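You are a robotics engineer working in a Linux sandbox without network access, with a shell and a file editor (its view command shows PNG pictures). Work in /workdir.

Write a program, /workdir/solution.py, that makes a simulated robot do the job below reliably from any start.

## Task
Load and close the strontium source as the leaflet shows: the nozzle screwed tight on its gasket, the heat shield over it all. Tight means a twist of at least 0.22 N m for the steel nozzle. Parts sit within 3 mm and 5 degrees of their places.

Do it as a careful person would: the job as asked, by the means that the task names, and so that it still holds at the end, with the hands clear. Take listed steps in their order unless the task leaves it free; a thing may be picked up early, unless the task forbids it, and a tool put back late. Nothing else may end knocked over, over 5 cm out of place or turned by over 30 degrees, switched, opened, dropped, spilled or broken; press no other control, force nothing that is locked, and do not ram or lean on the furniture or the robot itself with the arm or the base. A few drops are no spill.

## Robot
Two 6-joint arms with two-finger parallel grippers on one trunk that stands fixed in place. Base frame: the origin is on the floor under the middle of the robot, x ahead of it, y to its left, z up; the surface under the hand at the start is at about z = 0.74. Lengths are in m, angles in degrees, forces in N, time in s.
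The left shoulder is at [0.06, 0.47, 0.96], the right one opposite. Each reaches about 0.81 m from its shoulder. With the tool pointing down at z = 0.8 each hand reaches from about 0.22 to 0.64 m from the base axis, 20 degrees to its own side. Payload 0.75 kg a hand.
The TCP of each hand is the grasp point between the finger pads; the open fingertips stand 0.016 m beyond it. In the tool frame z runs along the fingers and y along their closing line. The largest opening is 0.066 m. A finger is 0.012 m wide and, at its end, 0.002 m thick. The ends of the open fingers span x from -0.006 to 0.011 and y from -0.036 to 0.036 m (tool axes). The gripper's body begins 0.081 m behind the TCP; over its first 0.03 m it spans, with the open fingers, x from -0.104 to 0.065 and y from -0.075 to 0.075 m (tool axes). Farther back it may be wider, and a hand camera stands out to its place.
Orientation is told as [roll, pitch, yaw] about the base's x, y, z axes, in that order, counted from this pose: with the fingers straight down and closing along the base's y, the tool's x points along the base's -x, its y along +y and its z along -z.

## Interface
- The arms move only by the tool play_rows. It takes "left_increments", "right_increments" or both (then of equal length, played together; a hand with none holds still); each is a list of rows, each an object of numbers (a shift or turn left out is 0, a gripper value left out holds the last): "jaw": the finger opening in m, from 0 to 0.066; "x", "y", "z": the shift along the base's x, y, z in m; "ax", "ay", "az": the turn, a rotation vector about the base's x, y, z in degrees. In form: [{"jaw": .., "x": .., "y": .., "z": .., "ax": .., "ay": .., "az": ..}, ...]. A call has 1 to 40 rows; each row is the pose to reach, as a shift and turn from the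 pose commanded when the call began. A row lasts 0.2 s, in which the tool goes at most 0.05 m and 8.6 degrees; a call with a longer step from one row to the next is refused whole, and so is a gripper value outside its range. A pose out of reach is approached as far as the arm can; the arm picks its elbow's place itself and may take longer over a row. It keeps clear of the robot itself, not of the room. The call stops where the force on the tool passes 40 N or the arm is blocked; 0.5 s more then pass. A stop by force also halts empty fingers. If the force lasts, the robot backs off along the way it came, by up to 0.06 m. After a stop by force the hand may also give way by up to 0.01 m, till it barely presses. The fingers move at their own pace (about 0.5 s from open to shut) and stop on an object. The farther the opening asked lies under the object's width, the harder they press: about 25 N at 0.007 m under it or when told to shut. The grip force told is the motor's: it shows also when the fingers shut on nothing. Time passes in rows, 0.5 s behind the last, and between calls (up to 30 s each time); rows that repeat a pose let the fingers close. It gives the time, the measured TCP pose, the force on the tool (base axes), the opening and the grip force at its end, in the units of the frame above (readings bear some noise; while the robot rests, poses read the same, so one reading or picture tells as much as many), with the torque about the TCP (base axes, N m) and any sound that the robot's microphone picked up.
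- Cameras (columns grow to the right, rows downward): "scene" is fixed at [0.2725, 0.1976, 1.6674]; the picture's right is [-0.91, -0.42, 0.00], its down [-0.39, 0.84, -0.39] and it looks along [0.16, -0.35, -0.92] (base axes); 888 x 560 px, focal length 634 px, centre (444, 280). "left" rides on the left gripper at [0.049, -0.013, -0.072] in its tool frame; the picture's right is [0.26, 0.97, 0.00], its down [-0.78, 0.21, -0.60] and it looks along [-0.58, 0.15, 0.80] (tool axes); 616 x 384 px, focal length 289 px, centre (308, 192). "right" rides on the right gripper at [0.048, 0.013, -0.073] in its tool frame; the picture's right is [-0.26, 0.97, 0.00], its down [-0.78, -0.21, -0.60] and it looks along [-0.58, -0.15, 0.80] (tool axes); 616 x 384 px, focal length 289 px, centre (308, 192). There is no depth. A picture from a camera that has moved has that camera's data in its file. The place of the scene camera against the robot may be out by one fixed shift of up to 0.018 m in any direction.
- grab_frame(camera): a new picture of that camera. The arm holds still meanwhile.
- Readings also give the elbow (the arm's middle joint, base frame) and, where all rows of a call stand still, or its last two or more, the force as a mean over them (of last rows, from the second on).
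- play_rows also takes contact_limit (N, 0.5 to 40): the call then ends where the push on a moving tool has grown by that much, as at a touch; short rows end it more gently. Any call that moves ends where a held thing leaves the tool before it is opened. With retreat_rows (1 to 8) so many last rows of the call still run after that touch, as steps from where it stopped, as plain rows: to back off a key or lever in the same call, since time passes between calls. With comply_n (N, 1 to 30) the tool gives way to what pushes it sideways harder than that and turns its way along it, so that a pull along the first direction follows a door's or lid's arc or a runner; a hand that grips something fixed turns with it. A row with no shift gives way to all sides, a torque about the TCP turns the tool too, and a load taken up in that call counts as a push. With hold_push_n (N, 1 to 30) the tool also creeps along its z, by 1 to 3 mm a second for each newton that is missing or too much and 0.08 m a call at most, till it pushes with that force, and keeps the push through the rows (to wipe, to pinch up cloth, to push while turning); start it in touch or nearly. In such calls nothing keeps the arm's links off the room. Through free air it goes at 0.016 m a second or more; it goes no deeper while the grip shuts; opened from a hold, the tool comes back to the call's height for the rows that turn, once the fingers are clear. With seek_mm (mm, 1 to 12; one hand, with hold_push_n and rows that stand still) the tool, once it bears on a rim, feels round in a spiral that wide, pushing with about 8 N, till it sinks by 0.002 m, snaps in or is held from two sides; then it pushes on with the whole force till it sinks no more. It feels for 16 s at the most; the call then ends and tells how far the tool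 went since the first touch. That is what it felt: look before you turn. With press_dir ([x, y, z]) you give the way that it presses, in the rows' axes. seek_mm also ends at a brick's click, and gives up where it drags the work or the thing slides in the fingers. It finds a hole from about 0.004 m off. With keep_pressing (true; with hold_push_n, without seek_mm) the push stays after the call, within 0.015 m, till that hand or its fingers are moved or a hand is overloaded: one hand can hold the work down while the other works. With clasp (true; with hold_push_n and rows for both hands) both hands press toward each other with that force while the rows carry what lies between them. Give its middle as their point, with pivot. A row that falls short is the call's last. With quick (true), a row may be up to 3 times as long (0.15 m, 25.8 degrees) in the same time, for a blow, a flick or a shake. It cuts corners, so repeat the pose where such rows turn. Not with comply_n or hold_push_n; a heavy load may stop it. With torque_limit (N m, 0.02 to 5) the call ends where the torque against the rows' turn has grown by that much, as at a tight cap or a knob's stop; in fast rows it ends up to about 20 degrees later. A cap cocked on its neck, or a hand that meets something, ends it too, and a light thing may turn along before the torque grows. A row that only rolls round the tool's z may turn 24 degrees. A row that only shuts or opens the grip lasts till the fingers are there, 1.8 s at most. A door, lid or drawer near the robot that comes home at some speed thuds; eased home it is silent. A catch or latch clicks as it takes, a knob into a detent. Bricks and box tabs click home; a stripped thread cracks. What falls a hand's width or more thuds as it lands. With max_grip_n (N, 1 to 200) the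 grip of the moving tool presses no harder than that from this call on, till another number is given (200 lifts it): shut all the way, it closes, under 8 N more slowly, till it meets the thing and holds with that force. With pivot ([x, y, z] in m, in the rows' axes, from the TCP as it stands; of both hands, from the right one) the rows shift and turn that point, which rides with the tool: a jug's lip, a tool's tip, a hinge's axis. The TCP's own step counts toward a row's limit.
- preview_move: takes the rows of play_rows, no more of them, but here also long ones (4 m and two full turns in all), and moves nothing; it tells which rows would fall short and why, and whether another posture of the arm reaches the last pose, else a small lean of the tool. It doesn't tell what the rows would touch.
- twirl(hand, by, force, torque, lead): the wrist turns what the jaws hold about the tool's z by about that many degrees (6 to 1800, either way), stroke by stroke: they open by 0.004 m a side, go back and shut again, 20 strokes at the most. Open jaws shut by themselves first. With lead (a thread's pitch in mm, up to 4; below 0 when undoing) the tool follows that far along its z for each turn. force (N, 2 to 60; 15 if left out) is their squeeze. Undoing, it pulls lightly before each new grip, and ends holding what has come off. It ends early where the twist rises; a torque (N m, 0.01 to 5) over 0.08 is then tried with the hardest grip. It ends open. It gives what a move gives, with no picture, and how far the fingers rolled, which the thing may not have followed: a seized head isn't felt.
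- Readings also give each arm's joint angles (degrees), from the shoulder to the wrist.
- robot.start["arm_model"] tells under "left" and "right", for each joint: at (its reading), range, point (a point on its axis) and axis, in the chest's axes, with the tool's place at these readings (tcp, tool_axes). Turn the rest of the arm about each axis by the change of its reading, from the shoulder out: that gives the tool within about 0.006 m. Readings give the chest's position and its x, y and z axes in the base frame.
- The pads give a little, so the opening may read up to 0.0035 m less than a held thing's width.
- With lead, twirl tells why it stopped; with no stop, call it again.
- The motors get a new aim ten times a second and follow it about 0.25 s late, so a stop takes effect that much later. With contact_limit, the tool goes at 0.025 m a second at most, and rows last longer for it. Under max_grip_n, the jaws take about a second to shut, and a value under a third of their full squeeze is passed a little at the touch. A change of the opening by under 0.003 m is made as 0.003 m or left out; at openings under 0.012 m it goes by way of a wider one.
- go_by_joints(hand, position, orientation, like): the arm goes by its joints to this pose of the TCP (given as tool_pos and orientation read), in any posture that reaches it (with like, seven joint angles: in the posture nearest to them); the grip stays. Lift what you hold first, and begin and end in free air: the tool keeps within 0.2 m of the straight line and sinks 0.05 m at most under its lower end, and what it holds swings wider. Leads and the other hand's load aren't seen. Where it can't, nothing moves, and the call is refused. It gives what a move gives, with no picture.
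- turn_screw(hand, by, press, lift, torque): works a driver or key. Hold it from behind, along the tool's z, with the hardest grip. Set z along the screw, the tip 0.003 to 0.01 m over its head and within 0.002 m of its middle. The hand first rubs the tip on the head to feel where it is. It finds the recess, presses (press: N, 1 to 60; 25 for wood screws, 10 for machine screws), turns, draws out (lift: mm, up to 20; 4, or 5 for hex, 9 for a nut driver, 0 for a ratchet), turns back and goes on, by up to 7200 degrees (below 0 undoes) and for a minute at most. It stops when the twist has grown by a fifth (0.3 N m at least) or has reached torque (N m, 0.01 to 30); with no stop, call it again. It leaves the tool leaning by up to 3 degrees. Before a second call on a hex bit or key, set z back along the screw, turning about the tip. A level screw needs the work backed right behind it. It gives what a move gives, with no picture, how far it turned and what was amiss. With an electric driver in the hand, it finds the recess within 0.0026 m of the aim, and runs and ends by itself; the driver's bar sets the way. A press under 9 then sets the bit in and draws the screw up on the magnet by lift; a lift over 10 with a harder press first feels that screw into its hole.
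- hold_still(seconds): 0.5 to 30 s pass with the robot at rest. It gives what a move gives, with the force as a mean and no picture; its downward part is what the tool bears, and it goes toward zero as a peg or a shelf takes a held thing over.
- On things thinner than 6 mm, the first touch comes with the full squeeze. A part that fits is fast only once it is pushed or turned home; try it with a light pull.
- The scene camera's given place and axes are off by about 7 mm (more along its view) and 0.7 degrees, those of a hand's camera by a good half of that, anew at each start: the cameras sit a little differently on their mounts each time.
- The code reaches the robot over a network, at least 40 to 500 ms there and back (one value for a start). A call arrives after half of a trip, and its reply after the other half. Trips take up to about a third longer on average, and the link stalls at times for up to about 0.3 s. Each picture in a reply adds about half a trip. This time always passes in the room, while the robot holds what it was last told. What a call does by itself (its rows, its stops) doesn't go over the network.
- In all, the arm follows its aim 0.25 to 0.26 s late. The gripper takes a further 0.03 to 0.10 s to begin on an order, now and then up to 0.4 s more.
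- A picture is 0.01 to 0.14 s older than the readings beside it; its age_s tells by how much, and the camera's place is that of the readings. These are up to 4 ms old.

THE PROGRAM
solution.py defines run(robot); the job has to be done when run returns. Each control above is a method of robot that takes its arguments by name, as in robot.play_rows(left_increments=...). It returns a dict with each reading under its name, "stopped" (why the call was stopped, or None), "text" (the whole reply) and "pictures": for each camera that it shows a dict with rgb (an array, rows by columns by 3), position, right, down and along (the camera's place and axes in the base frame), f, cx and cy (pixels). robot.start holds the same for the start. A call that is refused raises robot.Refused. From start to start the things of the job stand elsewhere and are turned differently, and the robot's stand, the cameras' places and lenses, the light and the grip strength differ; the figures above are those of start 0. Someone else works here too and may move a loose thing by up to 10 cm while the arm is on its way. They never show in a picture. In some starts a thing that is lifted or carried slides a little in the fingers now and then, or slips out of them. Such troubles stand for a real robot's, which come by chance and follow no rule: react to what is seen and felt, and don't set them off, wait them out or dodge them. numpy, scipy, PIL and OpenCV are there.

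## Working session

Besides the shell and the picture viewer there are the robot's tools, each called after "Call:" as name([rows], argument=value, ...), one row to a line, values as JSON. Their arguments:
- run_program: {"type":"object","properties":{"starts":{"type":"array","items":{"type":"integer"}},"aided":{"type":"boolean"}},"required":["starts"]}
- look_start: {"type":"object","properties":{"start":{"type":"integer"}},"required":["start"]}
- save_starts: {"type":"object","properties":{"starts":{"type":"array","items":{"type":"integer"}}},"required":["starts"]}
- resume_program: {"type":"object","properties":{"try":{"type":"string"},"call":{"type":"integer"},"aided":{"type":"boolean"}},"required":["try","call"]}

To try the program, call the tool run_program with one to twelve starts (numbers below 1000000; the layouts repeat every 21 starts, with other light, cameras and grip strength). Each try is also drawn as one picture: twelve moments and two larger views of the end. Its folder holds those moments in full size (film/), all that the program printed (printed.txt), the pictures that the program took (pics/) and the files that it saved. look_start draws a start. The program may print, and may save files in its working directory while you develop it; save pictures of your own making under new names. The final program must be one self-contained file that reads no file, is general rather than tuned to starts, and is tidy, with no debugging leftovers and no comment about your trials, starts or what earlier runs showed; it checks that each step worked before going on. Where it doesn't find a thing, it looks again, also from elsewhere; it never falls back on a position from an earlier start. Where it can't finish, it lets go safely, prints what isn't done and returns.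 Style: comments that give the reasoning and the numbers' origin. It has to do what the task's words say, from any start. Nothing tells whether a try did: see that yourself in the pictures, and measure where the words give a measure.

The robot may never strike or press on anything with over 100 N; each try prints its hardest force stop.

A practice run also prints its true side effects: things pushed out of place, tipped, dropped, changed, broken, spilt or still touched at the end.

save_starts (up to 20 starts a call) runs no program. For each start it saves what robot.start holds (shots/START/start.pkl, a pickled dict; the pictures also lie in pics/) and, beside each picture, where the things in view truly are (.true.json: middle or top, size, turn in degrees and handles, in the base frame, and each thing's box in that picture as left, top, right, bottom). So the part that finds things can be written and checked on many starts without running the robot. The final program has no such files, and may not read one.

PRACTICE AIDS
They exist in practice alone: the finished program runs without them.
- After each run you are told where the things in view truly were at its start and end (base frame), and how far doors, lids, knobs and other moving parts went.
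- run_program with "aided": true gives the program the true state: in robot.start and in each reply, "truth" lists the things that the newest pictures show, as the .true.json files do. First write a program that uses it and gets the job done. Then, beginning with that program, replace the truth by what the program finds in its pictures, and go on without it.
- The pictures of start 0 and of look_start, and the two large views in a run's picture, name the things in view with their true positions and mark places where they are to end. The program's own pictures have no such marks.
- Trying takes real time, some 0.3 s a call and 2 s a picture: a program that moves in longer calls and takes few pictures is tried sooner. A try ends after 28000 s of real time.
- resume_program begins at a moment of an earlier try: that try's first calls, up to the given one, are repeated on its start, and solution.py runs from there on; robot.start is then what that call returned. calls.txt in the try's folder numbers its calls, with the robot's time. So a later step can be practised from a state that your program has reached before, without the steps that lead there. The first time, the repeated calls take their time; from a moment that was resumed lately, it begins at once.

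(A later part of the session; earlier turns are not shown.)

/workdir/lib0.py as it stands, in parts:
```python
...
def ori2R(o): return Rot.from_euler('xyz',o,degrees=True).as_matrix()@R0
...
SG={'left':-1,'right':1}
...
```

View /workdir/tmp/a.png

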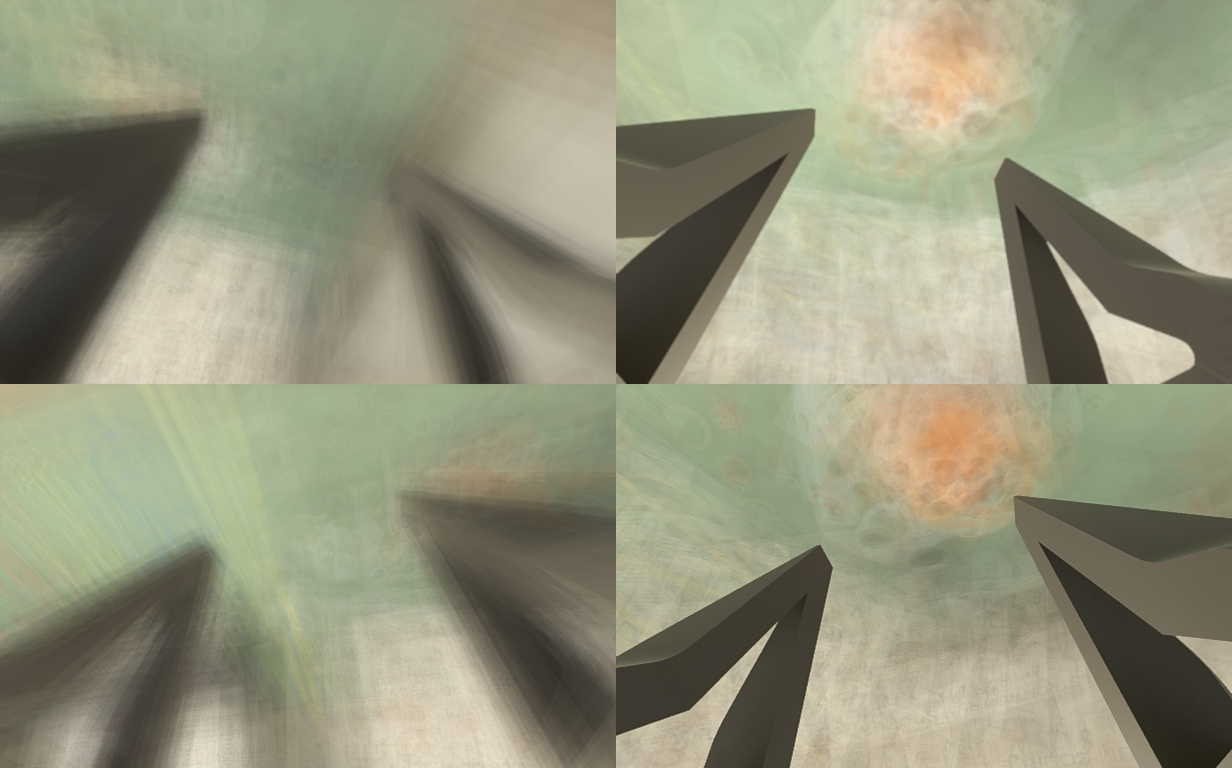

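```bash
cd /workdir; cat > tmp/fing.py <<'EOF'
import sys; sys.path.insert(0,'/workdir')
from lib0 import *
from scipy.ndimage import map_coordinates, gaussian_filter
from scipy.optimize import least_squares
np.set_printoptions(suppress=True,precision=3,linewidth=170)
NOM={'left':([48.5,-13,-71.8],Rot.from_rotvec([-31.18,-23.98,72.32],degrees=True)),'right':([48.4,12.9,-73.1],Rot.from_rotvec([-25.68,-33.43,100.84],degrees=True))}
def pr(h,m,X):
    c=(NOM[h][1]*Rot.from_rotvec(m[3:],degrees=True)).inv().apply(X-NOM[h][0]-m[:3]);return c[:,:2]/c[:,2:]*288.9+[308,192]
def lines(G,w=33):
    xa,ya,sxa,sya,xc,sxc,zt,yc,syc=G;o=[]
    for s in(-1,1):
        b=np.linspace(2,22,14);o.append(np.c_[xa+sxa*b,s*(w+ya+sya*b),zt-b])
        x=np.linspace(2.5,-2.5,6);o.append(np.c_[x,s*(w+yc)+0*x,zt+0*x])
        b=np.linspace(2,40,20);o.append(np.c_[xc+sxc*b,s*(w+yc+syc*b),zt-b])
    return o
man={('left',(1.4,5,-.2)):[[(60,120.5),(198,108)],[(199,110),(199,136)],[(199,136),(62,384)],[(390,158),(520,226)],[(390,158),(379,181)],[(379,181),(413,384)]],
('right',(-1.75,1.96,2.2)):[[(204,161),(80,228)],[(204,161),(216,184)],[(216,184),(174,384)],[(399,112),(616,133)],[(399,112),(399,140)],[(399,140),(540,384)]]}
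def f(G):
    o=[]
    for (h,m),L in man.items():
        for X,(a,b) in zip(lines(G),L):
            a=np.array(a,float);t=np.array(b)-a;n=np.array([t[1],-t[0]])/np.linalg.norm(t)
            o.append((pr(h,np.r_[m,0,0,0],X)-a)@n)
    return np.r_[np.concatenate(o),(G[6]-16)*2,G[7]*2]
r=least_squares(f,[5,2,.1,.3,-5,-.05,16,0,0]);G=r.x;print(G,np.abs(r.fun).mean())
V=[]
for i in range(40):
    s=pickle.load(open(f'shots/{i}/start.pkl','rb'))
    for h in SG:
        V.append(dict(h=h,im=gaussian_filter(np.log(s['pictures'][h]['rgb'].astype(np.float32)+40),(.6,.6,0)),lin=gaussian_filter(s['pictures'][h]['rgb'].astype(np.float32),(.6,.6,0)),m=np.zeros(6),w=s[h+'_width']*500,given=(s['pictures'][h]['position']-s[h+'_tool_pos'])@ori2R(s[h+'_orientation'])*1000))
def meas(v,w):
    P=[];N=[]
    for k,X in enumerate(lines(G,v['w'])):
        p=pr(v['h'],v['m'],X);t=p[-1]-p[0];n=np.array([t[1],-t[0]])/np.linalg.norm(t)
        c=pr(v['h'],v['m'],np.array([[0,(v['w']+2)*(1 if k>2 else -1),5.]]))[0]
        n*=np.sign((p[0]-c)@n);P.append(p);N.append(np.tile(n,(len(p),1)))
    p=np.vstack(P);n=np.vstack(N);s=np.arange(-w-.5,w+.51,.5);Q=p[:,None]+s[None,:,None]*n[:,None]
    I=map_coordinates(v['im' if w>3 else 'lin'][...,1],[Q[...,1]-.5,Q[...,0]-.5],order=1,mode='nearest');sc=I[:,2:]-I[:,:-2];s=s[1:-1]
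    k=np.argmax(sc,1);kk=np.clip(k,1,len(s)-2);i=np.arange(len(p));a,b,c=sc[i,kk-1],sc[i,kk],sc[i,kk+1];d=s[kk]+.25*(a-c)/np.minimum(a-2*b+c,-1e-6)
    v['ok']=(k==kk)&(b>(.04 if w>3 else 6))&(p[:,1]<380);v['M']=(p+d[:,None]*n);v['N']=n
def res(v,m,G): return ((pr(v['h'],m,np.vstack(lines(G,v['w'])))-v['M'])*v['N']).sum(1)[v['ok']]
PW=np.array([1/2.5]*3+[1/.3]*3)*.3
def fit(v,w):
    meas(v,w);v['m']=least_squares(lambda m:np.r_[res(v,m,G),m*PW*max(1,w/3)],v['m'],loss='cauchy',f_scale=max(.3,w/6)).x
for v in V:
    for w in(22,12,6,3):fit(v,w)
for it in range(6):
    H=np.zeros((9,9));g=np.zeros(9)
    for v in V:
        fit(v,2);e=res(v,v['m'],G);v['e']=np.median(abs(e));w=1/(1+(e/.3)**2)*(v['e']<.4)
        Jx=np.array([(res(v,v['m']+np.eye(6)[j]*1e-4,G)-e)/1e-4 for j in range(6)]).T
        Jd=np.array([(res(v,v['m'],G+np.eye(9)[j]*1e-5)-e)/1e-5 for j in range(9)]).T
        A=np.linalg.inv(Jx.T*w@Jx+np.diag(PW**2));B=Jx.T*w@Jd;c=Jx.T*w@e+PW**2*v['m']
        H+=Jd.T*w@Jd-B.T@A@B;g+=Jd.T*w@e-B.T@A@c
    G=G-np.linalg.solve(H,g);print(G,np.median([v['e'] for v in V]))
for h in SG:
    M=np.array([v['m'] for v in V if v['h']==h and v['e']<.4]);print(h,len(M),M.mean(0),M.std(0))
    gv=np.array([v['given'] for v in V if v['h']==h and v['e']<.4]);print([np.corrcoef(M[:,k],gv[:,k])[0,1].round(2) for k in range(3)])
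print(V[4]['m'],V[1]['m'])
EOF
python3 tmp/fing.py
```

```text
[ 5.52   5.816  0.288  0.219 -2.809 -0.39  17.125  0.148  0.122] 1.9865518088783078
[15.257 -1.844  0.237  0.317  7.416 -0.348  0.846 -4.927  0.093] 0.17256251729840658
[ 25.383  -9.275   0.2     0.39   19.683  -0.329 -20.384 -12.052   0.072] 0.10123877075184473
[ 29.971 -13.594   0.187   0.429  23.708  -0.223 -28.808 -14.519   0.039] 0.09789072789886452
[ 35.291 -18.034   0.183   0.463  30.13   -0.216 -39.56  -18.247   0.038] 0.0893969835575399
[ 38.008 -20.21    0.179   0.489  33.436  -0.213 -44.721 -20.012   0.037] nan
[ 40.651 -21.751   0.179   0.48   36.77   -0.221 -49.728 -21.803   0.037] nan
left 33 [-0.702  0.297  0.102 -0.098  0.085 -0.024] [2.419 2.09  0.924 0.573 0.224 0.197]
[np.float64(-0.38), np.float64(0.34), np.float64(0.01)]
right 39 [-1.516  0.298  1.55  -0.066  0.02   0.048] [3.14  2.678 3.833 0.251 0.319 0.258]
[np.float64(-0.01), np.float64(0.08), np.float64(-0.21)]
[0. 0. 0. 0. 0. 0.] [-0.806  2.848  1.609  0.242 -0.018  0.01 ]
numpy/_core/fromnumeric.py:3860: RuntimeWarning: Mean of empty slice.
  return _methods._mean(a, axis=axis, dtype=dtype,
numpy/_core/_methods.py:144: RuntimeWarning: invalid value encountered in scalar divide
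  ret = ret.dtype.type(ret / rcount)
```

```bash
cd /workdir; rm -f tmp/a.png; python3 - <<'EOF'
import sys; sys.path.insert(0,'/workdir')
from lib0 import *
np.set_printoptions(suppress=True,precision=1,linewidth=170)
NOM={'left':([48.13+1.4,-13.2+5,-72.03-.2],Rot.from_rotvec([-31.18,-23.98,72.32],degrees=True)),'right':([48.55-1.75,13.09+1.96,-73.44+2.2],Rot.from_rotvec([-25.68,-33.43,100.84],degrees=True)*Rot.from_rotvec([.42,-.21,-.12],degrees=True))}
pts={'left':[(-33,[(198,108),(199,136),(62,384),(171,152)]),(33,[(390,158),(379,181),(413,384),(400,205)])],'right':[(-33,[(204,161),(216,184),(174,384),(191,208)]),(33,[(399,112),(399,140),(540,384),(423,158)])]}
for h in SG:
    for y,P in pts[h]:
        o=[]
        for u,v in P:
            d=NOM[h][1].apply([(u-308)/288.9,(v-192)/288.9,1]);c=np.array(NOM[h][0]);o.append(c+d*(y-c[1])/d[1])
        print(h,y,*o)
out=[]
for h in SG:
    log=pickle.load(open('runs/004_start%d/log.pkl'%(2 if h=='left' else 0),'rb'))
    a=np.mean([l['o']['pictures'][h]['rgb'] for l in log if l['tag']=='src'],0)
    out.append(np.hstack([cv2.resize(a[95:235,x:x+140],None,fx=3,fy=3,interpolation=cv2.INTER_CUBIC) for x in (100,360)]))
cv2.imwrite('tmp/a.png',(255*(np.hstack(out).clip(0,255)/255)**.8)[:,:,::-1].astype(np.uint8))
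EOF
```

```text
left -33 [  8.9 -33.   15.9] [ -2.2 -33.   18.4] [-11.7 -33.  -53.3] [  5.5 -33.   -6.4]
left 33 [ 7.4 33.  16.9] [-2.5 33.  16.5] [-14.5  33.  -46.2] [ 3.2 33.  -4.3]
right -33 [  7.5 -33.   15.4] [ -2.2 -33.   15. ] [-16.1 -33.  -44.5] [  3.  -33.   -4.8]
right 33 [ 8.7 33.  13.7] [-2.7 33.  17.2] [ -1.3  33.  -55.8] [ 5.6 33.  -9. ]
```

View /workdir/tmp/a.png

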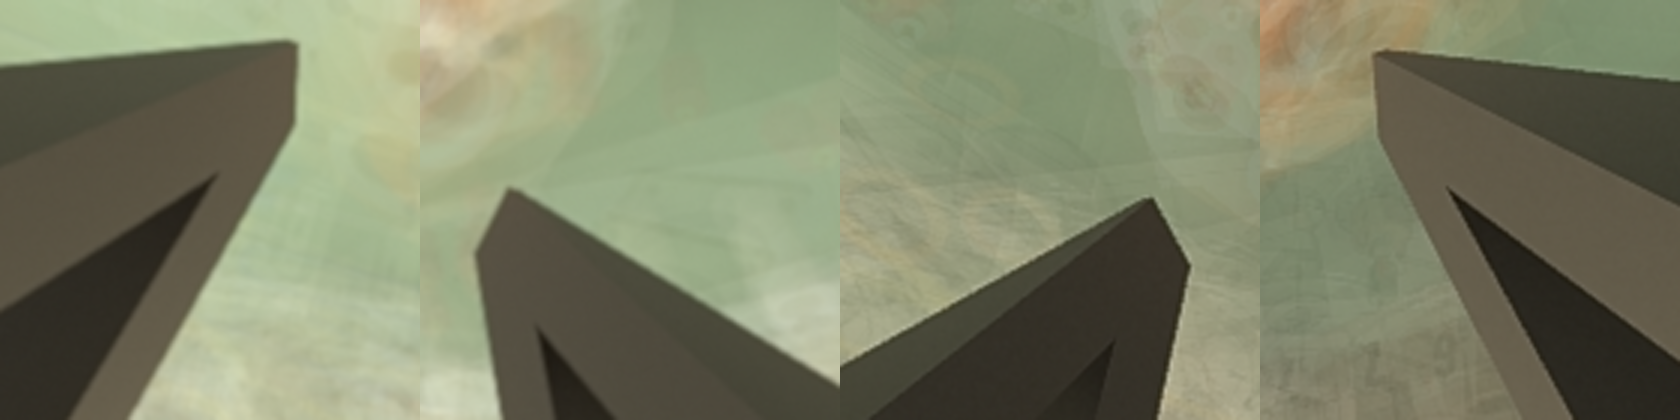

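```bash
cd /workdir; python3 - <<'EOF'
s=open('tmp/fing.py').read()
s=s.replace("x=np.linspace(2.5,-2.5,6)","x=np.linspace(5.5,-.5,6)")
s=s.replace("r=least_squares(f,[5,2,.1,.3,-5,-.05,16,0,0]);G=r.x;print(G,np.abs(r.fun).mean())",
"r=least_squares(lambda g:np.r_[f(np.r_[g,-2.4,-.2,16,0,0]),g[0]-7.6,(g[2]-.2)*30],[7.6,1,.2,.3]);G=np.r_[r.x,-2.4,-.2,16,0,0];print(G,np.abs(r.fun).mean())")
s=s.replace("G=G-np.linalg.solve(H,g);","H+=np.diag([1,1,100,100,1,100,1e6,1e6,1e8]);G=G-np.linalg.solve(H,g);")
s=s.replace("c=pr(v['h'],v['m'],np.array([[0,(v['w']+2)*(1 if k>2 else -1),5.]]))[0]","c=pr(v['h'],v['m'],np.array([[2.5,(v['w'])*(1 if k>2 else -1),8.]]))[0]")
s=s.replace("for it in range(6):","for it in range(8):").replace("fit(v,2);e=","fit(v,4);fit(v,2);e=")
open('tmp/fing.py','w').write(s)
EOF
python3 tmp/fing.py 2>&1 | tail -16
```

```text
[ 6.567  3.853  0.235  0.38  -2.4   -0.2   16.     0.     0.   ] 2.5794341567861103
[ 8.069  0.461  0.255  0.269 -2.036 -0.173 16.     0.     0.   ] 0.18135682818067034
[ 9.09  -0.824  0.253  0.261 -1.489 -0.171 16.     0.     0.   ] 0.13721274716300663
[ 9.74  -1.423  0.252  0.268 -1.026 -0.17  16.     0.     0.   ] 0.1369101875206006
[10.112 -1.777  0.251  0.271 -0.754 -0.17  16.     0.     0.   ] 0.13403792732135297
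[10.415 -2.168  0.252  0.27  -0.559 -0.17  16.     0.     0.   ] 0.14056669382686873
[10.635 -2.373  0.252  0.268 -0.397 -0.17  16.     0.     0.   ] 0.13717732741061278
[10.806 -2.532  0.251  0.272 -0.276 -0.17  16.     0.     0.   ] 0.14003622677055944
[10.883 -2.659  0.25   0.276 -0.239 -0.17  16.     0.     0.   ] 0.14005964064424087
left 40 [-0.288  3.061  2.177  0.481 -0.971 -0.847] [2.508 2.034 6.009 0.513 0.67  0.913]
[np.float64(-0.02), np.float64(0.01), np.float64(-0.34)]
right 40 [-0.188 -3.621  1.237  0.39   1.9    0.675] [2.786 3.764 4.382 0.54  2.081 0.51 ]
[np.float64(-0.02), np.float64(-0.1), np.float64(-0.18)]
[ 2.75   5.866 -2.372  0.405 -0.341 -0.795] [ 0.782 -1.195  0.778  0.97   1.447  0.878]
```

```bash
mkdir -p /workdir/src; cd /workdir; cat > src/a_geom.py <<'EOF'
import cv2
import numpy as np
from scipy.ndimage import map_coordinates
from scipy.optimize import least_squares
from scipy.spatial.transform import Rotation

MM = 0.001
DEG = np.pi / 180
UP = np.array([0.0, 0.0, 1.0])
TABLE = 0.74


class Trouble(Exception):
    """A step cannot be done; the text says why."""


# ---------------------------------------------------------------- geometry
# Poses are 4 x 4 matrices, lengths are in m and angles in radians.

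def frame(place=(0, 0, 0), axes=None):
    pose = np.eye(4)
    pose[:3, 3] = place
    if axes is not None:
        pose[:3, :3] = axes
    return pose


def turn(vector):
    return cv2.Rodrigues(np.asarray(vector, float))[0]


def turn_of(axes):
    return Rotation.from_matrix(axes).as_rotvec()


def about_x(angle):
    c, s = np.cos(angle), np.sin(angle)
    return np.array([[1, 0, 0], [0, c, -s], [0, s, c]])


def about_y(angle):
    c, s = np.cos(angle), np.sin(angle)
    return np.array([[c, 0, s], [0, 1, 0], [-s, 0, c]])


def about_z(angle):
    c, s = np.cos(angle), np.sin(angle)
    return np.array([[c, -s, 0], [s, c, 0], [0, 0, 1]])


def invert(pose):
    return frame(-pose[:3, :3].T @ pose[:3, 3], pose[:3, :3].T)


def carry(pose, points):
    return np.asarray(points) @ pose[:3, :3].T + pose[:3, 3]


def shifted(pose, by):
    return frame(pose[:3, 3] + by, pose[:3, :3])


def nudged(pose, step):
    """The pose shifted by step[:3] and turned about its own origin by step[3:], in base axes."""
    return frame(pose[:3, 3] + step[:3], turn(step[3:6]) @ pose[:3, :3])


def gap(start, end):
    """The step that nudges start into end."""
    return np.r_[end[:3, 3] - start[:3, 3], turn_of(end[:3, :3] @ start[:3, :3].T)]


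def norm(vector):
    return np.linalg.norm(vector, axis=-1)


def unit(vector):
    return vector / np.maximum(norm(vector), 1e-12)[..., None]


def wrap(angle):
    return (angle + np.pi) % (2 * np.pi) - np.pi


def level(azimuth):
    return np.array([np.cos(azimuth), np.sin(azimuth), 0.0])


def bearing(vector):
    return np.arctan2(vector[1], vector[0])


# -------------------------------------------------------------- kinematics
# Link lengths, shoulder places and ranges are those of robot.start["arm_model"]. Six joints move:
# waist, shoulder, elbow, forearm roll, wrist pitch, wrist roll. The left arm reads its waist and its
# rolls with the opposite sign; here both arms count them alike.

SIDE = {"left": 1, "right": -1}
SHOULDER = {name: np.array([0.06, 0.47 * side, 0.96]) for name, side in SIDE.items()}
UPPER_ARM, CRANK = np.hypot(0.06, 0.3), np.arctan2(0.06, 0.3)
FOREARM, HAND = 0.3, 0.1997
DOWN = np.diag([-1.0, 1.0, -1.0])
FLANGE = np.array([[0.0, 0, 1], [0, 1, 0], [-1, 0, 0]])


def tool_axes(azimuth, lean):
    """Fingers closing level, tips leaning from straight down toward the azimuth."""
    return about_z(azimuth) @ about_y(-lean) @ DOWN


def elbow_of(name, joints):
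    return SHOULDER[name] + about_z(joints[0]) @ about_y(joints[1] + CRANK)[:, 2] * UPPER_ARM


def forward(name, joints):
    forearm = about_z(joints[0]) @ about_y(joints[1] + joints[2] - np.pi / 2)
    axes = forearm @ about_x(joints[3]) @ about_y(joints[4]) @ about_x(joints[5]) @ FLANGE
    return frame(elbow_of(name, joints) + forearm[:, 0] * FOREARM + axes[:, 2] * HAND, axes)


def inverse(name, pose):
    """Joints for a tool pose (elbow up, wrist bent down); out of reach, those of the stretched arm."""
    wrist = pose[:3, 3] - pose[:3, 2] * HAND - SHOULDER[name]
    span = min(norm(wrist), UPPER_ARM + FOREARM - 1e-6)
    rise = np.arccos((UPPER_ARM ** 2 + span ** 2 - FOREARM ** 2) / (2 * UPPER_ARM * span))
    bend = np.arccos((UPPER_ARM ** 2 + FOREARM ** 2 - span ** 2) / (2 * UPPER_ARM * FOREARM))
    waist = bearing(wrist)
    shoulder = np.arctan2(norm(wrist[:2]), wrist[2]) - rise - CRANK
    elbow = np.pi - bend + CRANK
    rest = (about_z(waist) @ about_y(shoulder + elbow - np.pi / 2)).T @ pose[:3, :3] @ FLANGE.T
    return np.array([waist, shoulder, elbow, np.arctan2(rest[1, 0], -rest[2, 0]),
                     np.arccos(np.clip(rest[0, 0], -1, 1)), np.arctan2(rest[0, 1], rest[0, 2])])


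def jacobian(name, joints):
    here = forward(name, joints)
    return np.array([gap(here, forward(name, joints + step)) for step in np.eye(6) * 1e-5]).T / 1e-5


def ease(joints):
    """How far (radians) a posture is from the ends of the ranges, a straight elbow and a straight wrist."""
    low = np.array([-120, -60, 27, -150, 14, -168]) * DEG
    high = np.array([120, 67, 160, 150, 120, 168]) * DEG
    return min((joints - low).min(), (high - joints).min())
EOF
cat > src/b_arm.py <<'EOF'


# ------------------------------------------------------------------ motion

OPEN = 0.066
# Half the width of each joint's dead band: friction holds a joint until its aim is this far ahead.
SLACK = np.array([0.2, 1.25, 0.5, 0.3, 0.35, 0.25]) * DEG
# Where the band's middle lies: the hand's weight draws shoulder and elbow a little under their aim.
SAG = np.array([0.0, -0.55, -0.4, 0.0, 0.0, 0.0]) * DEG


class Arm:
    """One arm: its readings, its calibration and moves that allow for the joints' friction."""

    def __init__(self, robot, name):
        self.robot, self.name = robot, name
        self.zero = np.zeros(6)                  # true joint angle minus its reading
        self.take(robot.start)
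        self.aim = forward(name, self.joints)    # the pose last commanded, which rows count from
        self.middle = SAG.copy()                 # middle of each dead band, as aim minus reading
        self.jaw = self.width
        view = View(robot.start["pictures"][name])
        self.given_mount = invert(self.aim) @ view.pose
        self.mount = self.given_mount            # the camera in the tool frame

    def take(self, reply):
        """Keep this arm's readings. The tool pose has more digits than the joint angles, so it refines them."""
        name = self.name
        sign = np.array([-SIDE[name], 1, 1, -SIDE[name], 1, -SIDE[name]])
        joints = np.delete(reply[name + "_joint angles"], 2) * sign * DEG
        axes = Rotation.from_euler("xyz", reply[name + "_orientation"], degrees=True).as_matrix() @ DOWN
        weight = 1 / np.array([0.05 * MM] * 3 + [0.04 * DEG] * 9)
        miss = np.r_[gap(forward(name, joints), frame(reply[name + "_tool_pos"], axes)), np.zeros(6)]
        slope = np.vstack([jacobian(name, joints), np.eye(6)])
        self.joints = joints + np.linalg.lstsq(slope * weight[:, None], miss * weight, rcond=None)[0]
        self.force = np.array(reply[name + "_wrist_force"])
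        self.torque = np.array(reply[name + "_wrist_torque"])
        self.width = reply[name + "_width"]
        self.squeeze = reply[name + "_finger_force"]
        self.reply = reply

    @property
    def pose(self):
        """Where the tool truly is."""
        return forward(self.name, self.joints + self.zero)

    @property
    def lead(self):
        """How far each joint's aim is ahead of its reading."""
        return wrap(inverse(self.name, self.aim) - self.joints)

    def joints_for(self, pose):
        return inverse(self.name, pose) - self.zero

    def play(self, aims, jaw=None, **options):
        """Command these joint aims, a row each; steps too long for a row are cut up. Tells why it stopped."""
        poses, last = [], inverse(self.name, self.aim)
        for aim in aims:
            count = 1
            while True:
                part = [forward(self.name, last + (aim - last) * (k + 1) / count) for k in range(count)]
                steps = np.array([gap(a, b) for a, b in zip([poses[-1] if poses else self.aim] + part, part)])
                if norm(steps[:, :3]).max() < 0.048 and norm(steps[:, 3:]).max() < 8.3 * DEG:
                    break
                count += 1
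            poses += part
            last = aim
        if jaw is not None:
            self.jaw = float(np.clip(jaw, 0, OPEN))
        while poses:
            # A call takes 40 rows, and its rotation vectors must stay well under half a turn.
            steps = [gap(self.aim, pose) for pose in poses[:40]]
            count = next((k for k, step in enumerate(steps) if norm(step[3:]) > 150 * DEG), len(steps))
            rows = [dict(zip(("x", "y", "z", "ax", "ay", "az"), np.r_[step[:3], step[3:] / DEG].tolist()))
                    for step in steps[:count]]
            if jaw is not None:
                rows[0]["jaw"] = self.jaw
            self.take(self.robot.play_rows(**{self.name + "_increments": rows}, **options))
            if self.reply["stopped"]:
                self.aim = forward(self.name, self.joints)
                self.middle = SAG.copy()
                return self.reply["stopped"]
            self.aim, poses = poses[count - 1], poses[count:]
        return None

    def follow(self, path, jaw=None, free=True, **options):
        """Move through these joint readings. Each joint's aim leads it by its dead band, in the way it goes."""
        start, lead = self.joints, self.lead
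        aims, anchor, way = [], start.copy(), np.zeros(6)
        for joints in path:
            moved = np.abs(joints - anchor) > 0.03 * DEG
            way[moved] = np.sign(joints - anchor)[moved]
            anchor[moved] = joints[moved]
            lead = np.where(way != 0, self.middle + way * SLACK, lead)
            aims.append(joints + lead)
        stopped = self.play(aims, jaw, **options)
        if free and not stopped:
            # A joint that has just moved rests at the edge of its band, which tells where the band lies.
            lead = self.lead
            went = (way != 0) & ((np.abs(self.joints - start) > 0.08 * DEG) | (len(path) > 3))
            self.middle = np.where(went, lead - way * SLACK, np.clip(self.middle, lead - SLACK, lead + SLACK))
        return stopped

    def line(self, pose, step=0.02):
        """Joint readings along the straight way from here to a pose."""
        start = self.pose
        way = gap(start, pose)
        count = int(max(1, np.ceil(norm(way[:3]) / step), np.ceil(norm(way[3:]) / (6 * DEG))))
        return [self.joints_for(nudged(start, way * (k + 1) / count)) for k in range(count)]

    def move(self, pose, step=0.02, jaw=None, **options):
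        return self.follow(self.line(pose, step), jaw, **options)

    def set_jaw(self, jaw, rows=3, **options):
        return self.play([inverse(self.name, self.aim)] * rows, jaw, **options)

    def look(self):
        return View(self.robot.grab_frame(camera=self.name)["pictures"][self.name], self)
EOF
cat > src/c_vision.py <<'EOF'


# ------------------------------------------------------------------ vision

class View:
    """A picture with its camera's pose; that of a hand camera follows the arm's calibration."""

    def __init__(self, picture, arm=None):
        self.rgb = cv2.GaussianBlur(np.asarray(picture["rgb"], np.float32), (0, 0), 0.6)
        self.focal = picture["f"]
        # The given centre counts from the picture's corner, an index from the first pixel's middle.
        self.centre = np.array([picture["cx"], picture["cy"]]) - 0.5
        self.size = np.array(self.rgb.shape[1::-1])
        self.pose = frame(picture["position"], Rotation.from_matrix(
            np.array([picture["right"], picture["down"], picture["along"]]).T).as_matrix())
        self.arm = arm
        self.fingers = np.zeros(self.rgb.shape[:2], np.uint8)
        if arm:
            self.joints, self.width = arm.joints.copy(), arm.width
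            self.refresh()

    def refresh(self):
        self.tool = forward(self.arm.name, self.joints + self.arm.zero)
        self.pose = self.tool @ self.arm.mount

    @property
    def eye(self):
        return self.pose[:3, 3]

    def project(self, points):
        seen = (np.asarray(points) - self.eye) @ self.pose[:3, :3]
        return seen[..., :2] / np.maximum(seen[..., 2:], 1e-3) * self.focal + self.centre

    def ray(self, pixels):
        flat = (np.asarray(pixels, float) - self.centre) / self.focal
        return np.concatenate([flat, np.ones_like(flat[..., :1])], -1) @ self.pose[:3, :3].T

    def on_level(self, pixels, height):
        ray = self.ray(pixels)
        return self.eye + ray * ((height - self.eye[2]) / np.minimum(ray[..., 2:], -1e-3))

    def shows(self, pixels, border=3):
        """Which pixels lie in the picture and off the fingers."""
        inside = ((pixels > border) & (pixels < self.size - 1 - border)).all(-1)
        index = np.clip(np.round(pixels), 0, self.size - 1).astype(int)
        return inside & (self.fingers[index[..., 1], index[..., 0]] == 0)

    def sample(self, pixels, image=None):
        image = self.rgb if image is None else image
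        where = [pixels[..., 1], pixels[..., 0]]
        if image.ndim == 2:
            return map_coordinates(image, where, order=1, mode="nearest")
        return np.stack([self.sample(pixels, image[..., k]) for k in range(image.shape[2])], -1)


# How the colour changes across an edge, going outward. ANY takes whichever change is strongest.
ANY = (0.0, 0.0, 0.0)
DARK = (0.58, 0.58, 0.58)
BRIGHT = (-0.58, -0.58, -0.58)
WARM = (-1.0, 0.5, 0.5)


def edge(points, along, outward, change):
    """Samples of an edge, a row each: place, direction of the edge, way out of the thing, colour change."""
    return np.hstack([np.broadcast_to(part, np.shape(points)) for part in (points, along, outward, change)])


def circle(centre, radius, count, change=ANY):
    angle = (np.arange(count) + 0.5) * 2 * np.pi / count
    out = np.c_[np.cos(angle), np.sin(angle), np.zeros(count)]
    return edge(np.asarray(centre) + radius * out, np.cross(UP, out), out, change)


def flanks(eye, radius, low, high, count, change=ANY):
    """The two lines where the sight grazes an upright cylinder."""
    if norm(eye[:2]) < radius * 1.05:
        return np.zeros((0, 12))
    heights = (low + (high - low) * (np.arange(count) + 0.5) / count)[:, None] * UP
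    outs = [level(bearing(eye) + side * np.arccos(radius / norm(eye[:2]))) for side in (-1, 1)]
    return np.vstack([edge(heights + radius * out, UP, out, change) for out in outs])


def behind(points, eye, radius, low, high, centre=(0, 0)):
    """Which points an upright cylinder hides from the eye."""
    sight = eye - points
    start = points[..., :2] - centre
    rise = np.where(np.abs(sight[..., 2]) < 1e-9, 1e-9, sight[..., 2])
    ends = np.clip([(low - points[..., 2]) / rise, (high - points[..., 2]) / rise], 0, 1)
    first, last = ends.min(0), ends.max(0)
    nearest = np.clip(-(start * sight[..., :2]).sum(-1) / ((sight[..., :2] ** 2).sum(-1) + 1e-12), first, last)
    return (last > first + 1e-4) & (norm(start + nearest[..., None] * sight[..., :2]) < radius)


def outline(view, shape, pose):
    """A shape's visible edge samples in a view: points in the base frame, pixels, outward normals, changes."""
    rows = shape(carry(invert(pose), view.eye))
    points = carry(pose, rows[:, :3])
    pixels = view.project(points)
    along = unit(view.project(points + rows[:, 3:6] @ pose[:3, :3].T * 1e-4) - pixels)
    normals = np.c_[along[:, 1], -along[:, 0]]
    out = view.project(points + rows[:, 6:9] @ pose[:3, :3].T * 1e-4) - pixels
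    normals *= np.where((out * normals).sum(1) < 0, -1, 1)[:, None]
    keep = view.shows(pixels)
    return points[keep], pixels[keep], normals[keep], rows[keep, 9:]


def find_edges(view, pixels, normals, changes, reach):
    """How far along its normal each sample's edge lies (pixels), and whether there is one."""
    steps = np.arange(-reach - 1, reach + 1.01, 0.5)
    colours = view.sample(pixels[:, None] + steps[:, None] * normals[:, None])
    slope, steps = colours[:, 2:] - colours[:, :-2], steps[1:-1]
    score = np.where(changes.any(1)[:, None], (slope * changes[:, None]).sum(-1), norm(slope))
    peak = np.zeros_like(score)
    peak[:, 1:-1] = score[:, 1:-1] * (score[:, 1:-1] >= np.maximum(score[:, 2:], score[:, :-2]))
    best = np.clip((peak * np.exp(-0.5 * (steps / reach) ** 2)).argmax(1), 1, len(steps) - 2)
    index = np.arange(len(pixels))
    before, top, after = (score[index, best + k] for k in (-1, 0, 1))
    offset = steps[best] + 0.25 * (before - after) / np.minimum(before - 2 * top + after, -1e-6)
    return offset, peak[index, best] > 5      # grain alone changes by less than 5 grey levels a pixel


class Fit:
    """A fitted pose, its information matrix, and the share of the shape's edges found where they belong."""

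    def __init__(self, pose, information, share, count):
        self.pose, self.information, self.share, self.count = pose, information, share, count

    @property
    def place(self):
        return self.pose[:3, 3]


def fit_shape(views, shape, pose, spread, reaches=(6, 4, 3, 2, 2), expected=None):
    """Move a shape until its edges lie on those of the pictures.

    spread: how far each of the six parts of the pose may be from the expected pose (one sigma).
    """
    expected = pose if expected is None else expected
    prior = np.diag(1 / np.square(spread)) if np.ndim(spread) == 1 else np.linalg.inv(spread)
    for reach in reaches:
        slopes, offsets, total = [np.zeros((0, 6))], [np.zeros(0)], 0
        for view in views:
            points, pixels, normals, changes = outline(view, shape, pose)
            if len(points):
                offset, found = find_edges(view, pixels, normals, changes, reach)
                pull = np.stack([((view.project(points + step) - pixels) * normals).sum(1)
                                 for step in np.eye(3) * 1e-5], 1) / 1e-5
                slopes.append(np.hstack([pull, np.cross(points - pose[:3, 3], pull)])[found])
                offsets.append(offset[found])
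                total += len(points)
        slope, offset = np.vstack(slopes), np.concatenate(offsets)
        # Neighbouring samples share their errors, so each counts as if it were a pixel or more off.
        sigma, step, away = max(1.0, reach / 2), np.zeros(6), gap(expected, pose)
        for scale in (reach, reach / 2, reach / 4, reach / 4, reach / 4):
            weight = 1 / (1 + ((offset - slope @ step) / scale) ** 2) / sigma ** 2
            information = slope.T * weight @ slope
            step = np.linalg.solve(information + prior, slope.T * weight @ offset - prior @ away)
        pose = nudged(pose, step)
    good = (np.abs(offset - slope @ step) < 0.8).sum()
    return Fit(pose, information, good / max(total, 1), total)


# ------------------------------------------------------------------ source
# Sizes measured in calibrated hand-camera pictures. The source's frame lies in the middle of the
# copper body's top face, its y axis through the two heater holes.

BODY_RADIUS, BODY_HEIGHT, BODY_TOP = 35 * MM, 36.3 * MM, TABLE + 70 * MM
NECK_RADIUS, NECK_HEIGHT, BORE_RADIUS = 13.35 * MM, 14.2 * MM, 9.2 * MM
HOLES = np.array([[0, -27.25, 0], [0, 27.25, 0]]) * MM
FLANGE_RADIUS = 51.5 * MM
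DOTS = np.array([46 * MM * level(k * np.pi / 4) - BODY_HEIGHT * UP for k in range(8)])


def body_shape(eye):
    """The copper body's outline alone: it looks the same however the source is turned."""
    top, foot = circle((0, 0, 0), BODY_RADIUS, 60, WARM), circle(-BODY_HEIGHT * UP, BODY_RADIUS, 60, WARM)
    rows = np.vstack([top[((eye - top[:, :3]) * top[:, 6:9]).sum(1) < 0],
                      foot[((eye - foot[:, :3]) * foot[:, 6:9]).sum(1) > 0],
                      flanks(eye, BODY_RADIUS, -BODY_HEIGHT, 0, 8, WARM)])
    return rows[~behind(rows[:, :3], eye, NECK_RADIUS + 1.5 * MM, 0, NECK_HEIGHT)]


def source_shape(eye):
    top, foot = circle((0, 0, 0), BODY_RADIUS, 60), circle(-BODY_HEIGHT * UP, BODY_RADIUS, 50, WARM)
    flange = np.vstack([circle(dot, 3 * MM, 8, DARK) for dot in DOTS]
                       + [circle(-BODY_HEIGHT * UP, FLANGE_RADIUS, 40)])
    rows = np.vstack([top, foot[((eye - foot[:, :3]) * foot[:, 6:9]).sum(1) > 0],
                      flanks(eye, BODY_RADIUS, -BODY_HEIGHT, 0, 6, WARM),
                      flange[~behind(flange[:, :3], eye, BODY_RADIUS + 1.5 * MM, -BODY_HEIGHT, 0)]]
                     + [circle(hole, 4.05 * MM, 10, DARK) for hole in HOLES])
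    rows = rows[~behind(rows[:, :3], eye, NECK_RADIUS + 1.5 * MM, 0, NECK_HEIGHT)]
    return np.vstack([rows, circle(NECK_HEIGHT * UP, NECK_RADIUS, 24), circle(NECK_HEIGHT * UP, BORE_RADIUS, 18, DARK)])


def copper(view):
    """How surely each pixel is the orange of copper (0 to 1): red well over green, green well over blue."""
    red, green, blue = np.moveaxis(view.rgb, -1, 0)
    return (np.clip(((red - green) / (red + 20) - 0.14) / 0.1, 0, 1)
            * np.clip(((green - blue) / (red + 20) - 0.06) / 0.08, 0, 1) * np.clip((red - 70) / 40, 0, 1))


def seek_source(view, pose, within):
    """Shift the source's pose across the line of sight to where the picture is most like copper."""
    rim = np.vstack([circle(z * UP, BODY_RADIUS, 24)[:, :3] for z in (0, -BODY_HEIGHT)])
    pixels, middle = view.project(carry(pose, rim)), view.project(pose[:3, 3])
    half = int(np.abs(pixels - middle).max() * 1.3) + 2
    inside, around = np.zeros((2, 2 * half + 1, 2 * half + 1), np.float32)
    for image, grown in ((inside, 1.0), (around, 1.3)):
        corners = (pixels - pixels.mean(0)) * grown + pixels.mean(0) - middle + half
        cv2.fillConvexPoly(image, cv2.convexHull(corners.astype(np.int32)), 1.0)
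    around -= inside
    score = cv2.filter2D(copper(view), -1, inside / inside.sum() - around / around.sum(),
                         borderType=cv2.BORDER_CONSTANT)
    depth = (pose[:3, 3] - view.eye) @ view.pose[:3, 2]
    rows, columns = np.indices(score.shape)
    score[np.hypot(columns - middle[0], rows - middle[1]) > within / depth * view.focal] = -1
    row, column = np.unravel_index(score.argmax(), score.shape)
    return frame(view.eye + view.ray([column, row]) * depth, pose[:3, :3]), score.max()


def source_turn(view, pose):
    """Turn the source's pose about its axis until the two holes and the flange's dots fall on dark spots."""
    grey = view.rgb.mean(-1)
    size = 3 * MM / norm(pose[:3, 3] - view.eye) * view.focal
    spots = cv2.GaussianBlur(grey, (0, 0), size * 0.5) - cv2.GaussianBlur(grey, (0, 0), size * 1.5)

    def darkness(angle):
        turned = pose @ frame(axes=about_z(angle))
        eye, marks = carry(invert(turned), view.eye), np.vstack([HOLES, HOLES, DOTS])
        marks = marks[~behind(marks, eye, BODY_RADIUS, -BODY_HEIGHT, 0) & ~behind(marks, eye, NECK_RADIUS, 0, NECK_HEIGHT)]
        return view.sample(view.project(carry(turned, marks)), spots).sum()

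    return pose @ frame(axes=about_z(min(np.arange(-90, 90, 1.5) * DEG, key=darkness)))


def first_source_fit(view, pose):
    """Fit the source in a view whose camera may still be centimetres and several degrees off."""
    pose, score = seek_source(view, pose, 0.06)
    fits = []
    for tilt in np.array([[0, 0], [4, 0], [-4, 0], [0, 4], [0, -4]]) * DEG:
        start = nudged(pose, np.r_[0, 0, 0, tilt, 0])
        start = fit_shape([view], body_shape, start, [0.01] * 3 + [1.5 * DEG] * 3, (12, 8, 5, 3)).pose
        fits.append(fit_shape([view], source_shape, source_turn(view, start), [0.01] * 3 + [5 * DEG] * 3,
                              (6, 5, 4, 3, 2, 2)))
    return max(fits, key=lambda fit: fit.share)
EOF
cat > dev.py <<'EOF'
import sys,glob,pickle,types
def load(extra=()):
    m=types.ModuleType('sol');src=''.join(open(f).read() for f in sorted(glob.glob('/workdir/src/[a-y]_*.py')))
    open('/workdir/tmp/_all.py','w').write(src)
    exec(compile(src,'/workdir/tmp/_all.py','exec'),m.__dict__);return m
EOF
cat > tmp/t1.py <<'EOF'
import sys,time; sys.path.insert(0,'/workdir')
import dev,pickle;globals().update(dev.load().__dict__)
np.set_printoptions(suppress=True,precision=2,linewidth=170)
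for run,S in (('004_start2',[.463,.163,.81]),('004_start0',[.485,-.095,.81])):
    o=[];t=time.time()
    for l in pickle.load(open(f'runs/{run}/log.pkl','rb')):
        if l['tag']!='src':continue
        v=View(l['o']['pictures'][l['h']]);f=first_source_fit(v,frame(S))
        o.append((round(float(f.share),2),int(bearing(f.pose[:3,0])/DEG)))
    print(o,time.time()-t)
EOF
python3 tmp/t1.py
```

```text
[(0.84, 3), (0.29, 73), (0.88, 3), (0.76, 3), (0.31, -26), (0.8, 4), (0.26, -4), (0.88, 4), (0.3, 71), (0.84, 3), (0.88, 4), (0.3, -76), (0.93, 4), (0.32, 73), (0.84, 4), (0.86, 4), (0.88, 4), (0.23, 75), (0.86, 4), (0.26, 73), (0.85, 3), (0.87, 3)] 4.472686290740967
[(0.88, 4), (0.86, 4), (0.82, 4), (0.32, -68), (0.87, 4), (0.32, -75), (0.28, 40), (0.79, 4), (0.9, 4), (0.83, 4), (0.83, 4), (0.8, 4), (0.86, 4), (0.87, 4), (0.91, 3), (0.78, 4), (0.85, 4), (0.29, -3), (0.87, 4), (0.89, 4), (0.85, 4), (0.28, 26)] 4.629565477371216
```

```bash
cd /workdir; python3 - <<'EOF'
s=open('src/c_vision.py').read()
s=s.replace("""    pose, score = seek_source(view, pose, 0.06)
""","""    starts = [frame(view.eye + (pose[:3, 3] - view.eye) * farther, pose[:3, :3]) for farther in 1.05 ** np.arange(-4, 5)]
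    pose = max((seek_source(view, start, 0.06) for start in starts), key=lambda found: found[1])[0]
""")
open('src/c_vision.py','w').write(s)
EOF
python3 tmp/t1.py
cat > src/d_calib.py <<'EOF'


# ------------------------------------------------------------- calibration

# How far the joints may be from their readings (one sigma): the wrist's rolls are off the most.
ZERO_SPREAD = np.array([1.5, 1.0, 1.0, 3.0, 2.0, 4.0]) * DEG
MOUNT_SPREAD = np.array([2.5 * MM] * 3 + [0.35 * DEG] * 3)


class Calibration:
    """Finds the joints' offsets, the cameras' mounts and the source's pose from all views of the source."""

    def __init__(self, arms, source):
        self.arms, self.sights = arms, []
        self.source = source
        self.values = np.r_[source[:3, 3], bearing(source[:3, 0]), np.zeros(24)]
        # Where the fingers put each camera, and the whitening of that knowledge.
        self.mounts = {arm.name: (arm.given_mount, np.diag(1 / MOUNT_SPREAD)) for arm in arms}

    def add(self, view, fit):
        spin = np.kron(np.eye(2), view.pose[:3, :3].T)
        # The readings' rounding and the joints' creep add about 0.2 mm and 0.08 degrees to each view.
        spread = np.linalg.inv(spin @ fit.information @ spin.T + np.eye(6)) + np.diag([0.2 * MM] * 3 + [0.08 * DEG] * 3) ** 2
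        self.sights.append((view.arm, view.joints, invert(view.pose) @ fit.pose,
                            np.linalg.cholesky(np.linalg.inv(spread)).T))

    def unpack(self, values):
        parts = {arm.name: values[4 + 12 * k:16 + 12 * k] for k, arm in enumerate(self.arms)}
        return (frame(values[:3], about_z(values[3])), {name: part[:6] for name, part in parts.items()},
                {name: part[6:] for name, part in parts.items()})

    def misses(self, values):
        source, zeros, shifts = self.unpack(values)
        mounts = {name: nudged(self.mounts[name][0], shift) for name, shift in shifts.items()}
        rows = [white @ gap(seen, invert(forward(arm.name, joints + zeros[arm.name]) @ mounts[arm.name]) @ source)
                for arm, joints, seen, white in self.sights]
        rows += [zero / ZERO_SPREAD for zero in zeros.values()]
        rows += [self.mounts[name][1] @ shift for name, shift in shifts.items()]
        return np.r_[np.concatenate(rows), (values[2] - BODY_TOP) / (2 * MM)]

    def solve(self):
        self.values = least_squares(self.misses, self.values, loss="soft_l1", f_scale=2.0, x_scale="jac",
                                    max_nfev=12).x
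        self.source, zeros, shifts = self.unpack(self.values)
        for arm in self.arms:
            arm.zero = zeros[arm.name]
            arm.mount = nudged(self.mounts[arm.name][0], shifts[arm.name])
EOF
cat > src/z_exp1.py <<'EOF'

def settle(arm,pose,tries=5,tol=0.4*MM):
    for k in range(tries):
        e=gap(arm.pose,pose)
        LOG('   settle',k,(e[:3]/MM).round(2),(e[3:]/DEG).round(2),'dq',((arm.joints_for(pose)-arm.joints)/DEG).round(2),'lead',(arm.lead/DEG).round(2),arm.force)
        if norm(e[:3])<tol or k==tries-1: break
        arm.follow([arm.joints_for(pose)])
def jmove(arm,pose,jaw=None):
    a,b=arm.joints,arm.joints_for(pose);n=int(max(2,np.abs(b-a).max()/(5*DEG)))
    arm.follow([a+(b-a)*(k+1)/n for k in range(n)],jaw)
def viewpose(arm,target,az,lean,dist,pix=(0,-.35),tilt=0):
    R=tool_axes(az,lean)@about_x(tilt);d=arm.mount[:3,:3]@unit(np.array([*pix,1.]))
    return frame(target-R@(arm.mount[:3,3]+d*dist),R)
def run(robot):
    arms=[Arm(robot,n) for n in SIDE]
    park={n:frame([.25,.42*SIDE[n],1.03],DOWN) for n in SIDE}
    for a in arms: jmove(a,park[a.name])
    r=robot.grab_frame(camera='scene');sv=View(r['pictures']['scene']);truth=[t for t in r['truth'] if 'centre' in t]
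    S,sc=seek_source(sv,frame([.47,0.03,BODY_TOP]),.2);S=frame(sv.on_level(sv.project(S[:3,3]),BODY_TOP));LOG('scene source',S[:3,3],sc)
    cal=Calibration(arms,S);seen=set()
    for a in arms:
        az=bearing(S[:3,3]-SHOULDER[a.name])
        for daz,lean,dist,tilt in ((0,10,.24,0),(35,15,.2,6),(-35,15,.2,-6),(-15,35,.2,6),(20,30,.17,-6),(0,5,.17,0)):
            for extra in range(0,50,3):
                P=viewpose(a,cal.source[:3,3],az+daz*DEG,(lean+extra)*DEG,dist+extra*.002,tilt=tilt*DEG)
                if ease(a.joints_for(P))>0:break
            P[2,3]=max(P[2,3],.89);jmove(a,P);v=a.look();f=first_source_fit(v,cal.source)
            e=gap(cal.source,f.pose);LOG(a.name,extra,'share',round(f.share,2),(e[:3]/MM).round(1),(e[3:]/DEG).round(2))
            if f.share>.6: cal.add(v,f);cal.solve()
        LOG('cal',cal.values[:3],cal.values[3]/DEG,a.zero/DEG,gap(a.given_mount,a.mount)/([MM]*3+[DEG]*3))
        for t in truth:
            k=t['name'].split()[-1];c=np.array(t['centre'])
            if k not in('heater','crucible','slug','gasket','nozzle','shield'):continue
            if min(SIDE,key=lambda n:norm(c-SHOULDER[n]))!=a.name:continue
            top=t['foot_top_z'][1];g=np.r_[c[:2],top];az=bearing(c-SHOULDER[a.name])
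            for lean in (10,40):
                for extra in range(0,40,3):
                    R=tool_axes(az,(lean+extra)*DEG);P=frame(g+UP*.025-R[:,2]*.015,R)
                    if ease(a.joints_for(P))>0:break
                jmove(a,frame([*a.pose[:2,3],.93],a.pose[:3,:3])) if lean==10 else None
                jmove(a,frame([*P[:2,3],.92],R));a.move(P);LOG(k,lean+extra)
                settle(a,P,4 if lean==10 else 1);v=a.look();KEEP(k,v,t)
        jmove(a,frame([*a.pose[:2,3],.95],a.pose[:3,:3]))
        P=frame([.36,.12*SIDE[a.name],.93],tool_axes(-SIDE[a.name]*.8,0));jmove(a,P)
        for w in (.066,.05,.035,.02,.008):
            a.set_jaw(w);KEEP('jaw',a.look(),None)
        jmove(a,park[a.name],OPEN)
    L,R=arms
    jmove(L,frame([.36,.0,1.05],tool_axes(-60*DEG,0)))
    for az in (120,75):
      jmove(R,viewpose(R,np.array([.36,0,1.12]),60*DEG,45*DEG,.32,(0,-.1)))
      KEEP('hand',R.look(),L.pose)
      jmove(L,frame([.36,.0,1.05],tool_axes(-30*DEG,0)))
    KEEP('cal',None,(cal.values,[(a.zero,a.mount) for a in arms]))
EOF
cat > src/hook.py <<'EOF'

import pickle as _pk,traceback as _tb
_L=[];_K=[];_CALLS=[]
np.set_printoptions(suppress=True,precision=4,linewidth=200)
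def LOG(*a): _L.append('[%d] '%len(_CALLS)+' '.join(str(x) for x in a))
def KEEP(tag,v,extra=None):
    _K.append(dict(tag=tag,extra=extra,call=len(_CALLS),**({} if v is None else dict(pose=v.pose,arm=v.arm.name if v.arm else None,joints=getattr(v,'joints',None),width=getattr(v,'width',None),tool=getattr(v,'tool',None)))))
class _Spy:
    def __init__(s,r): s._r=r;s.start=r.start;s.Refused=r.Refused
    def __getattr__(s,n):
        f=getattr(s._r,n)
        def g(**k):
            o=f(**k)
            q=dict(o)
            if 'pictures' in q: q['pictures']={c:{**p,'rgb':cv2.imencode('.png',p['rgb'])[1]} for c,p in q['pictures'].items()}
            _CALLS.append((n,k,q));return o
        return g
_run=run
def run(robot):
    try: _run(_Spy(robot))
    except Exception: print(_tb.format_exc()[-1200:]);LOG(_tb.format_exc())
    finally:
        open('log.txt','w').write('\n'.join(_L)+'\n');_pk.dump((robot.start,_CALLS,_K),open('log.pkl','wb'))
EOF
cat > build.sh <<'EOF'
#!/bin/sh
cd /workdir; cat src/[a-y]_*.py src/$1.py src/hook.py > solution.py; python3 -c "import ast;ast.parse(open('solution.py').read())"
EOF
chmod +x build.sh; ./build.sh z_exp1
cat > fake.py <<'EOF'
"""Kinematics-only stand-in to catch crashes."""
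import pickle,sys,numpy as np,os
os.chdir('/workdir/tmp');g={};exec(open('/workdir/solution.py').read(),g)
import json
class F:
    class Refused(Exception):pass
    def __init__(s,i):
        s.start=pickle.load(open(f'/workdir/shots/{i}/start.pkl','rb'));s.st=dict(s.start);s.truth=json.load(open(f'/workdir/shots/{i}/pics/000_scene.true.json'))['things'];s.start['truth']=s.truth
        s.P={n:g['Arm'](s,n).aim for n in g['SIDE']};s.n=0
    def play_rows(s,**k):
        for n in s.P:
            if n+'_increments' in k:
                r=k[n+'_increments'][-1];s.n+=len(k[n+'_increments'])*.2+.8
                s.P[n]=P=g['nudged'](s.P[n],np.array([r[a] for a in('x','y','z','ax','ay','az')])*([1]*3+[np.pi/180]*3))
                q=np.degrees(g['inverse'](n,P))*[-g['SIDE'][n],1,1,-g['SIDE'][n],1,-g['SIDE'][n]]
                s.st[n+'_joint angles']=np.insert(q,2,0);s.st[n+'_tool_pos']=P[:3,3];s.st[n+'_orientation']=g['Rotation'].from_matrix(P[:3,:3]@g['DOWN']).as_euler('xyz',degrees=True)
        return dict(s.st,pictures={})
    def grab_frame(s,camera): return dict(pictures={camera:s.start['pictures'][camera]},truth=s.truth)
f=F(int(sys.argv[1]));g['run'](f);print('time',f.n)
EOF
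python3 fake.py 2; tail -3 tmp/log.txt
```

```text
[(0.84, 3), (0.32, -49), (0.88, 3), (0.33, -72), (0.27, 90), (0.8, 4), (0.35, -71), (0.88, 4), (0.25, -12), (0.84, 3), (0.88, 4), (0.27, -6), (0.93, 4), (0.33, -12), (0.84, 4), (0.86, 4), (0.88, 4), (0.23, -4), (0.29, -14), (0.87, 4), (0.35, 57), (0.87, 3)] 6.409578561782837
[(0.88, 4), (0.86, 4), (0.82, 4), (0.31, -86), (0.87, 4), (0.32, -75), (0.35, -46), (0.79, 4), (0.9, 4), (0.83, 4), (0.83, 4), (0.8, 4), (0.86, 4), (0.87, 4), (0.91, 3), (0.78, 4), (0.85, 4), (0.3, 76), (0.87, 4), (0.89, 4), (0.85, 4), (0.28, 26)] 6.21950626373291
time 275.40000000000003
[114]    settle 3 [ 0.55  3.68 23.24] [ 0.97 -2.02 -0.1 ] dq [ 0.4 -2.5  1.  -0.6 -0.7  0.5] lead [ 0. -0.  0.  0. -0. -0.] [-0.6 -0.5 -1.1]
[117] shield 40
[117]    settle 0 [ 0.82  4.96 28.66] [ 1.28 -2.16  0.22] dq [ 0.4 -2.5  0.  -0.6 -0.   0.5] lead [ 0.  0.  0.  0.  0. -0.] [-0.6 -0.5 -1.1]
```

```bash
cd /workdir; rm -f tmp/a.png; cat > tmp/t1.py <<'EOF'
import sys,time; sys.path.insert(0,'/workdir')
import dev,pickle;globals().update(dev.load().__dict__)
ims=[]
log=[l for l in pickle.load(open('runs/004_start2/log.pkl','rb')) if l['tag']=='src'];S=frame([.463,.163,.81])
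for i in (1,3,4,6):
    l=log[i];v=View(l['o']['pictures'][l['h']]);f=first_source_fit(v,S)
    starts=[frame(v.eye+(S[:3,3]-v.eye)*k) for k in 1.05**np.arange(-4,5)];p=max((seek_source(v,s,.06) for s in starts),key=lambda f:f[1])[0]
    im=np.ascontiguousarray(v.rgb[...,::-1].astype(np.uint8));c=np.repeat((copper(v)*255).astype(np.uint8)[...,None],3,2)
    for q in outline(v,body_shape,p)[1]:cv2.circle(c,tuple(q.astype(int)),1,(255,0,0),-1)
    for q in outline(v,source_shape,f.pose)[1]:im[int(q[1]),int(q[0])]=(255,0,0)
    ims.append(np.vstack([im[:200,150:470],c[:200,150:470]]))
cv2.imwrite('tmp/a.png',np.hstack(ims))
EOF
python3 tmp/t1.py
```

```text
(no output)
```

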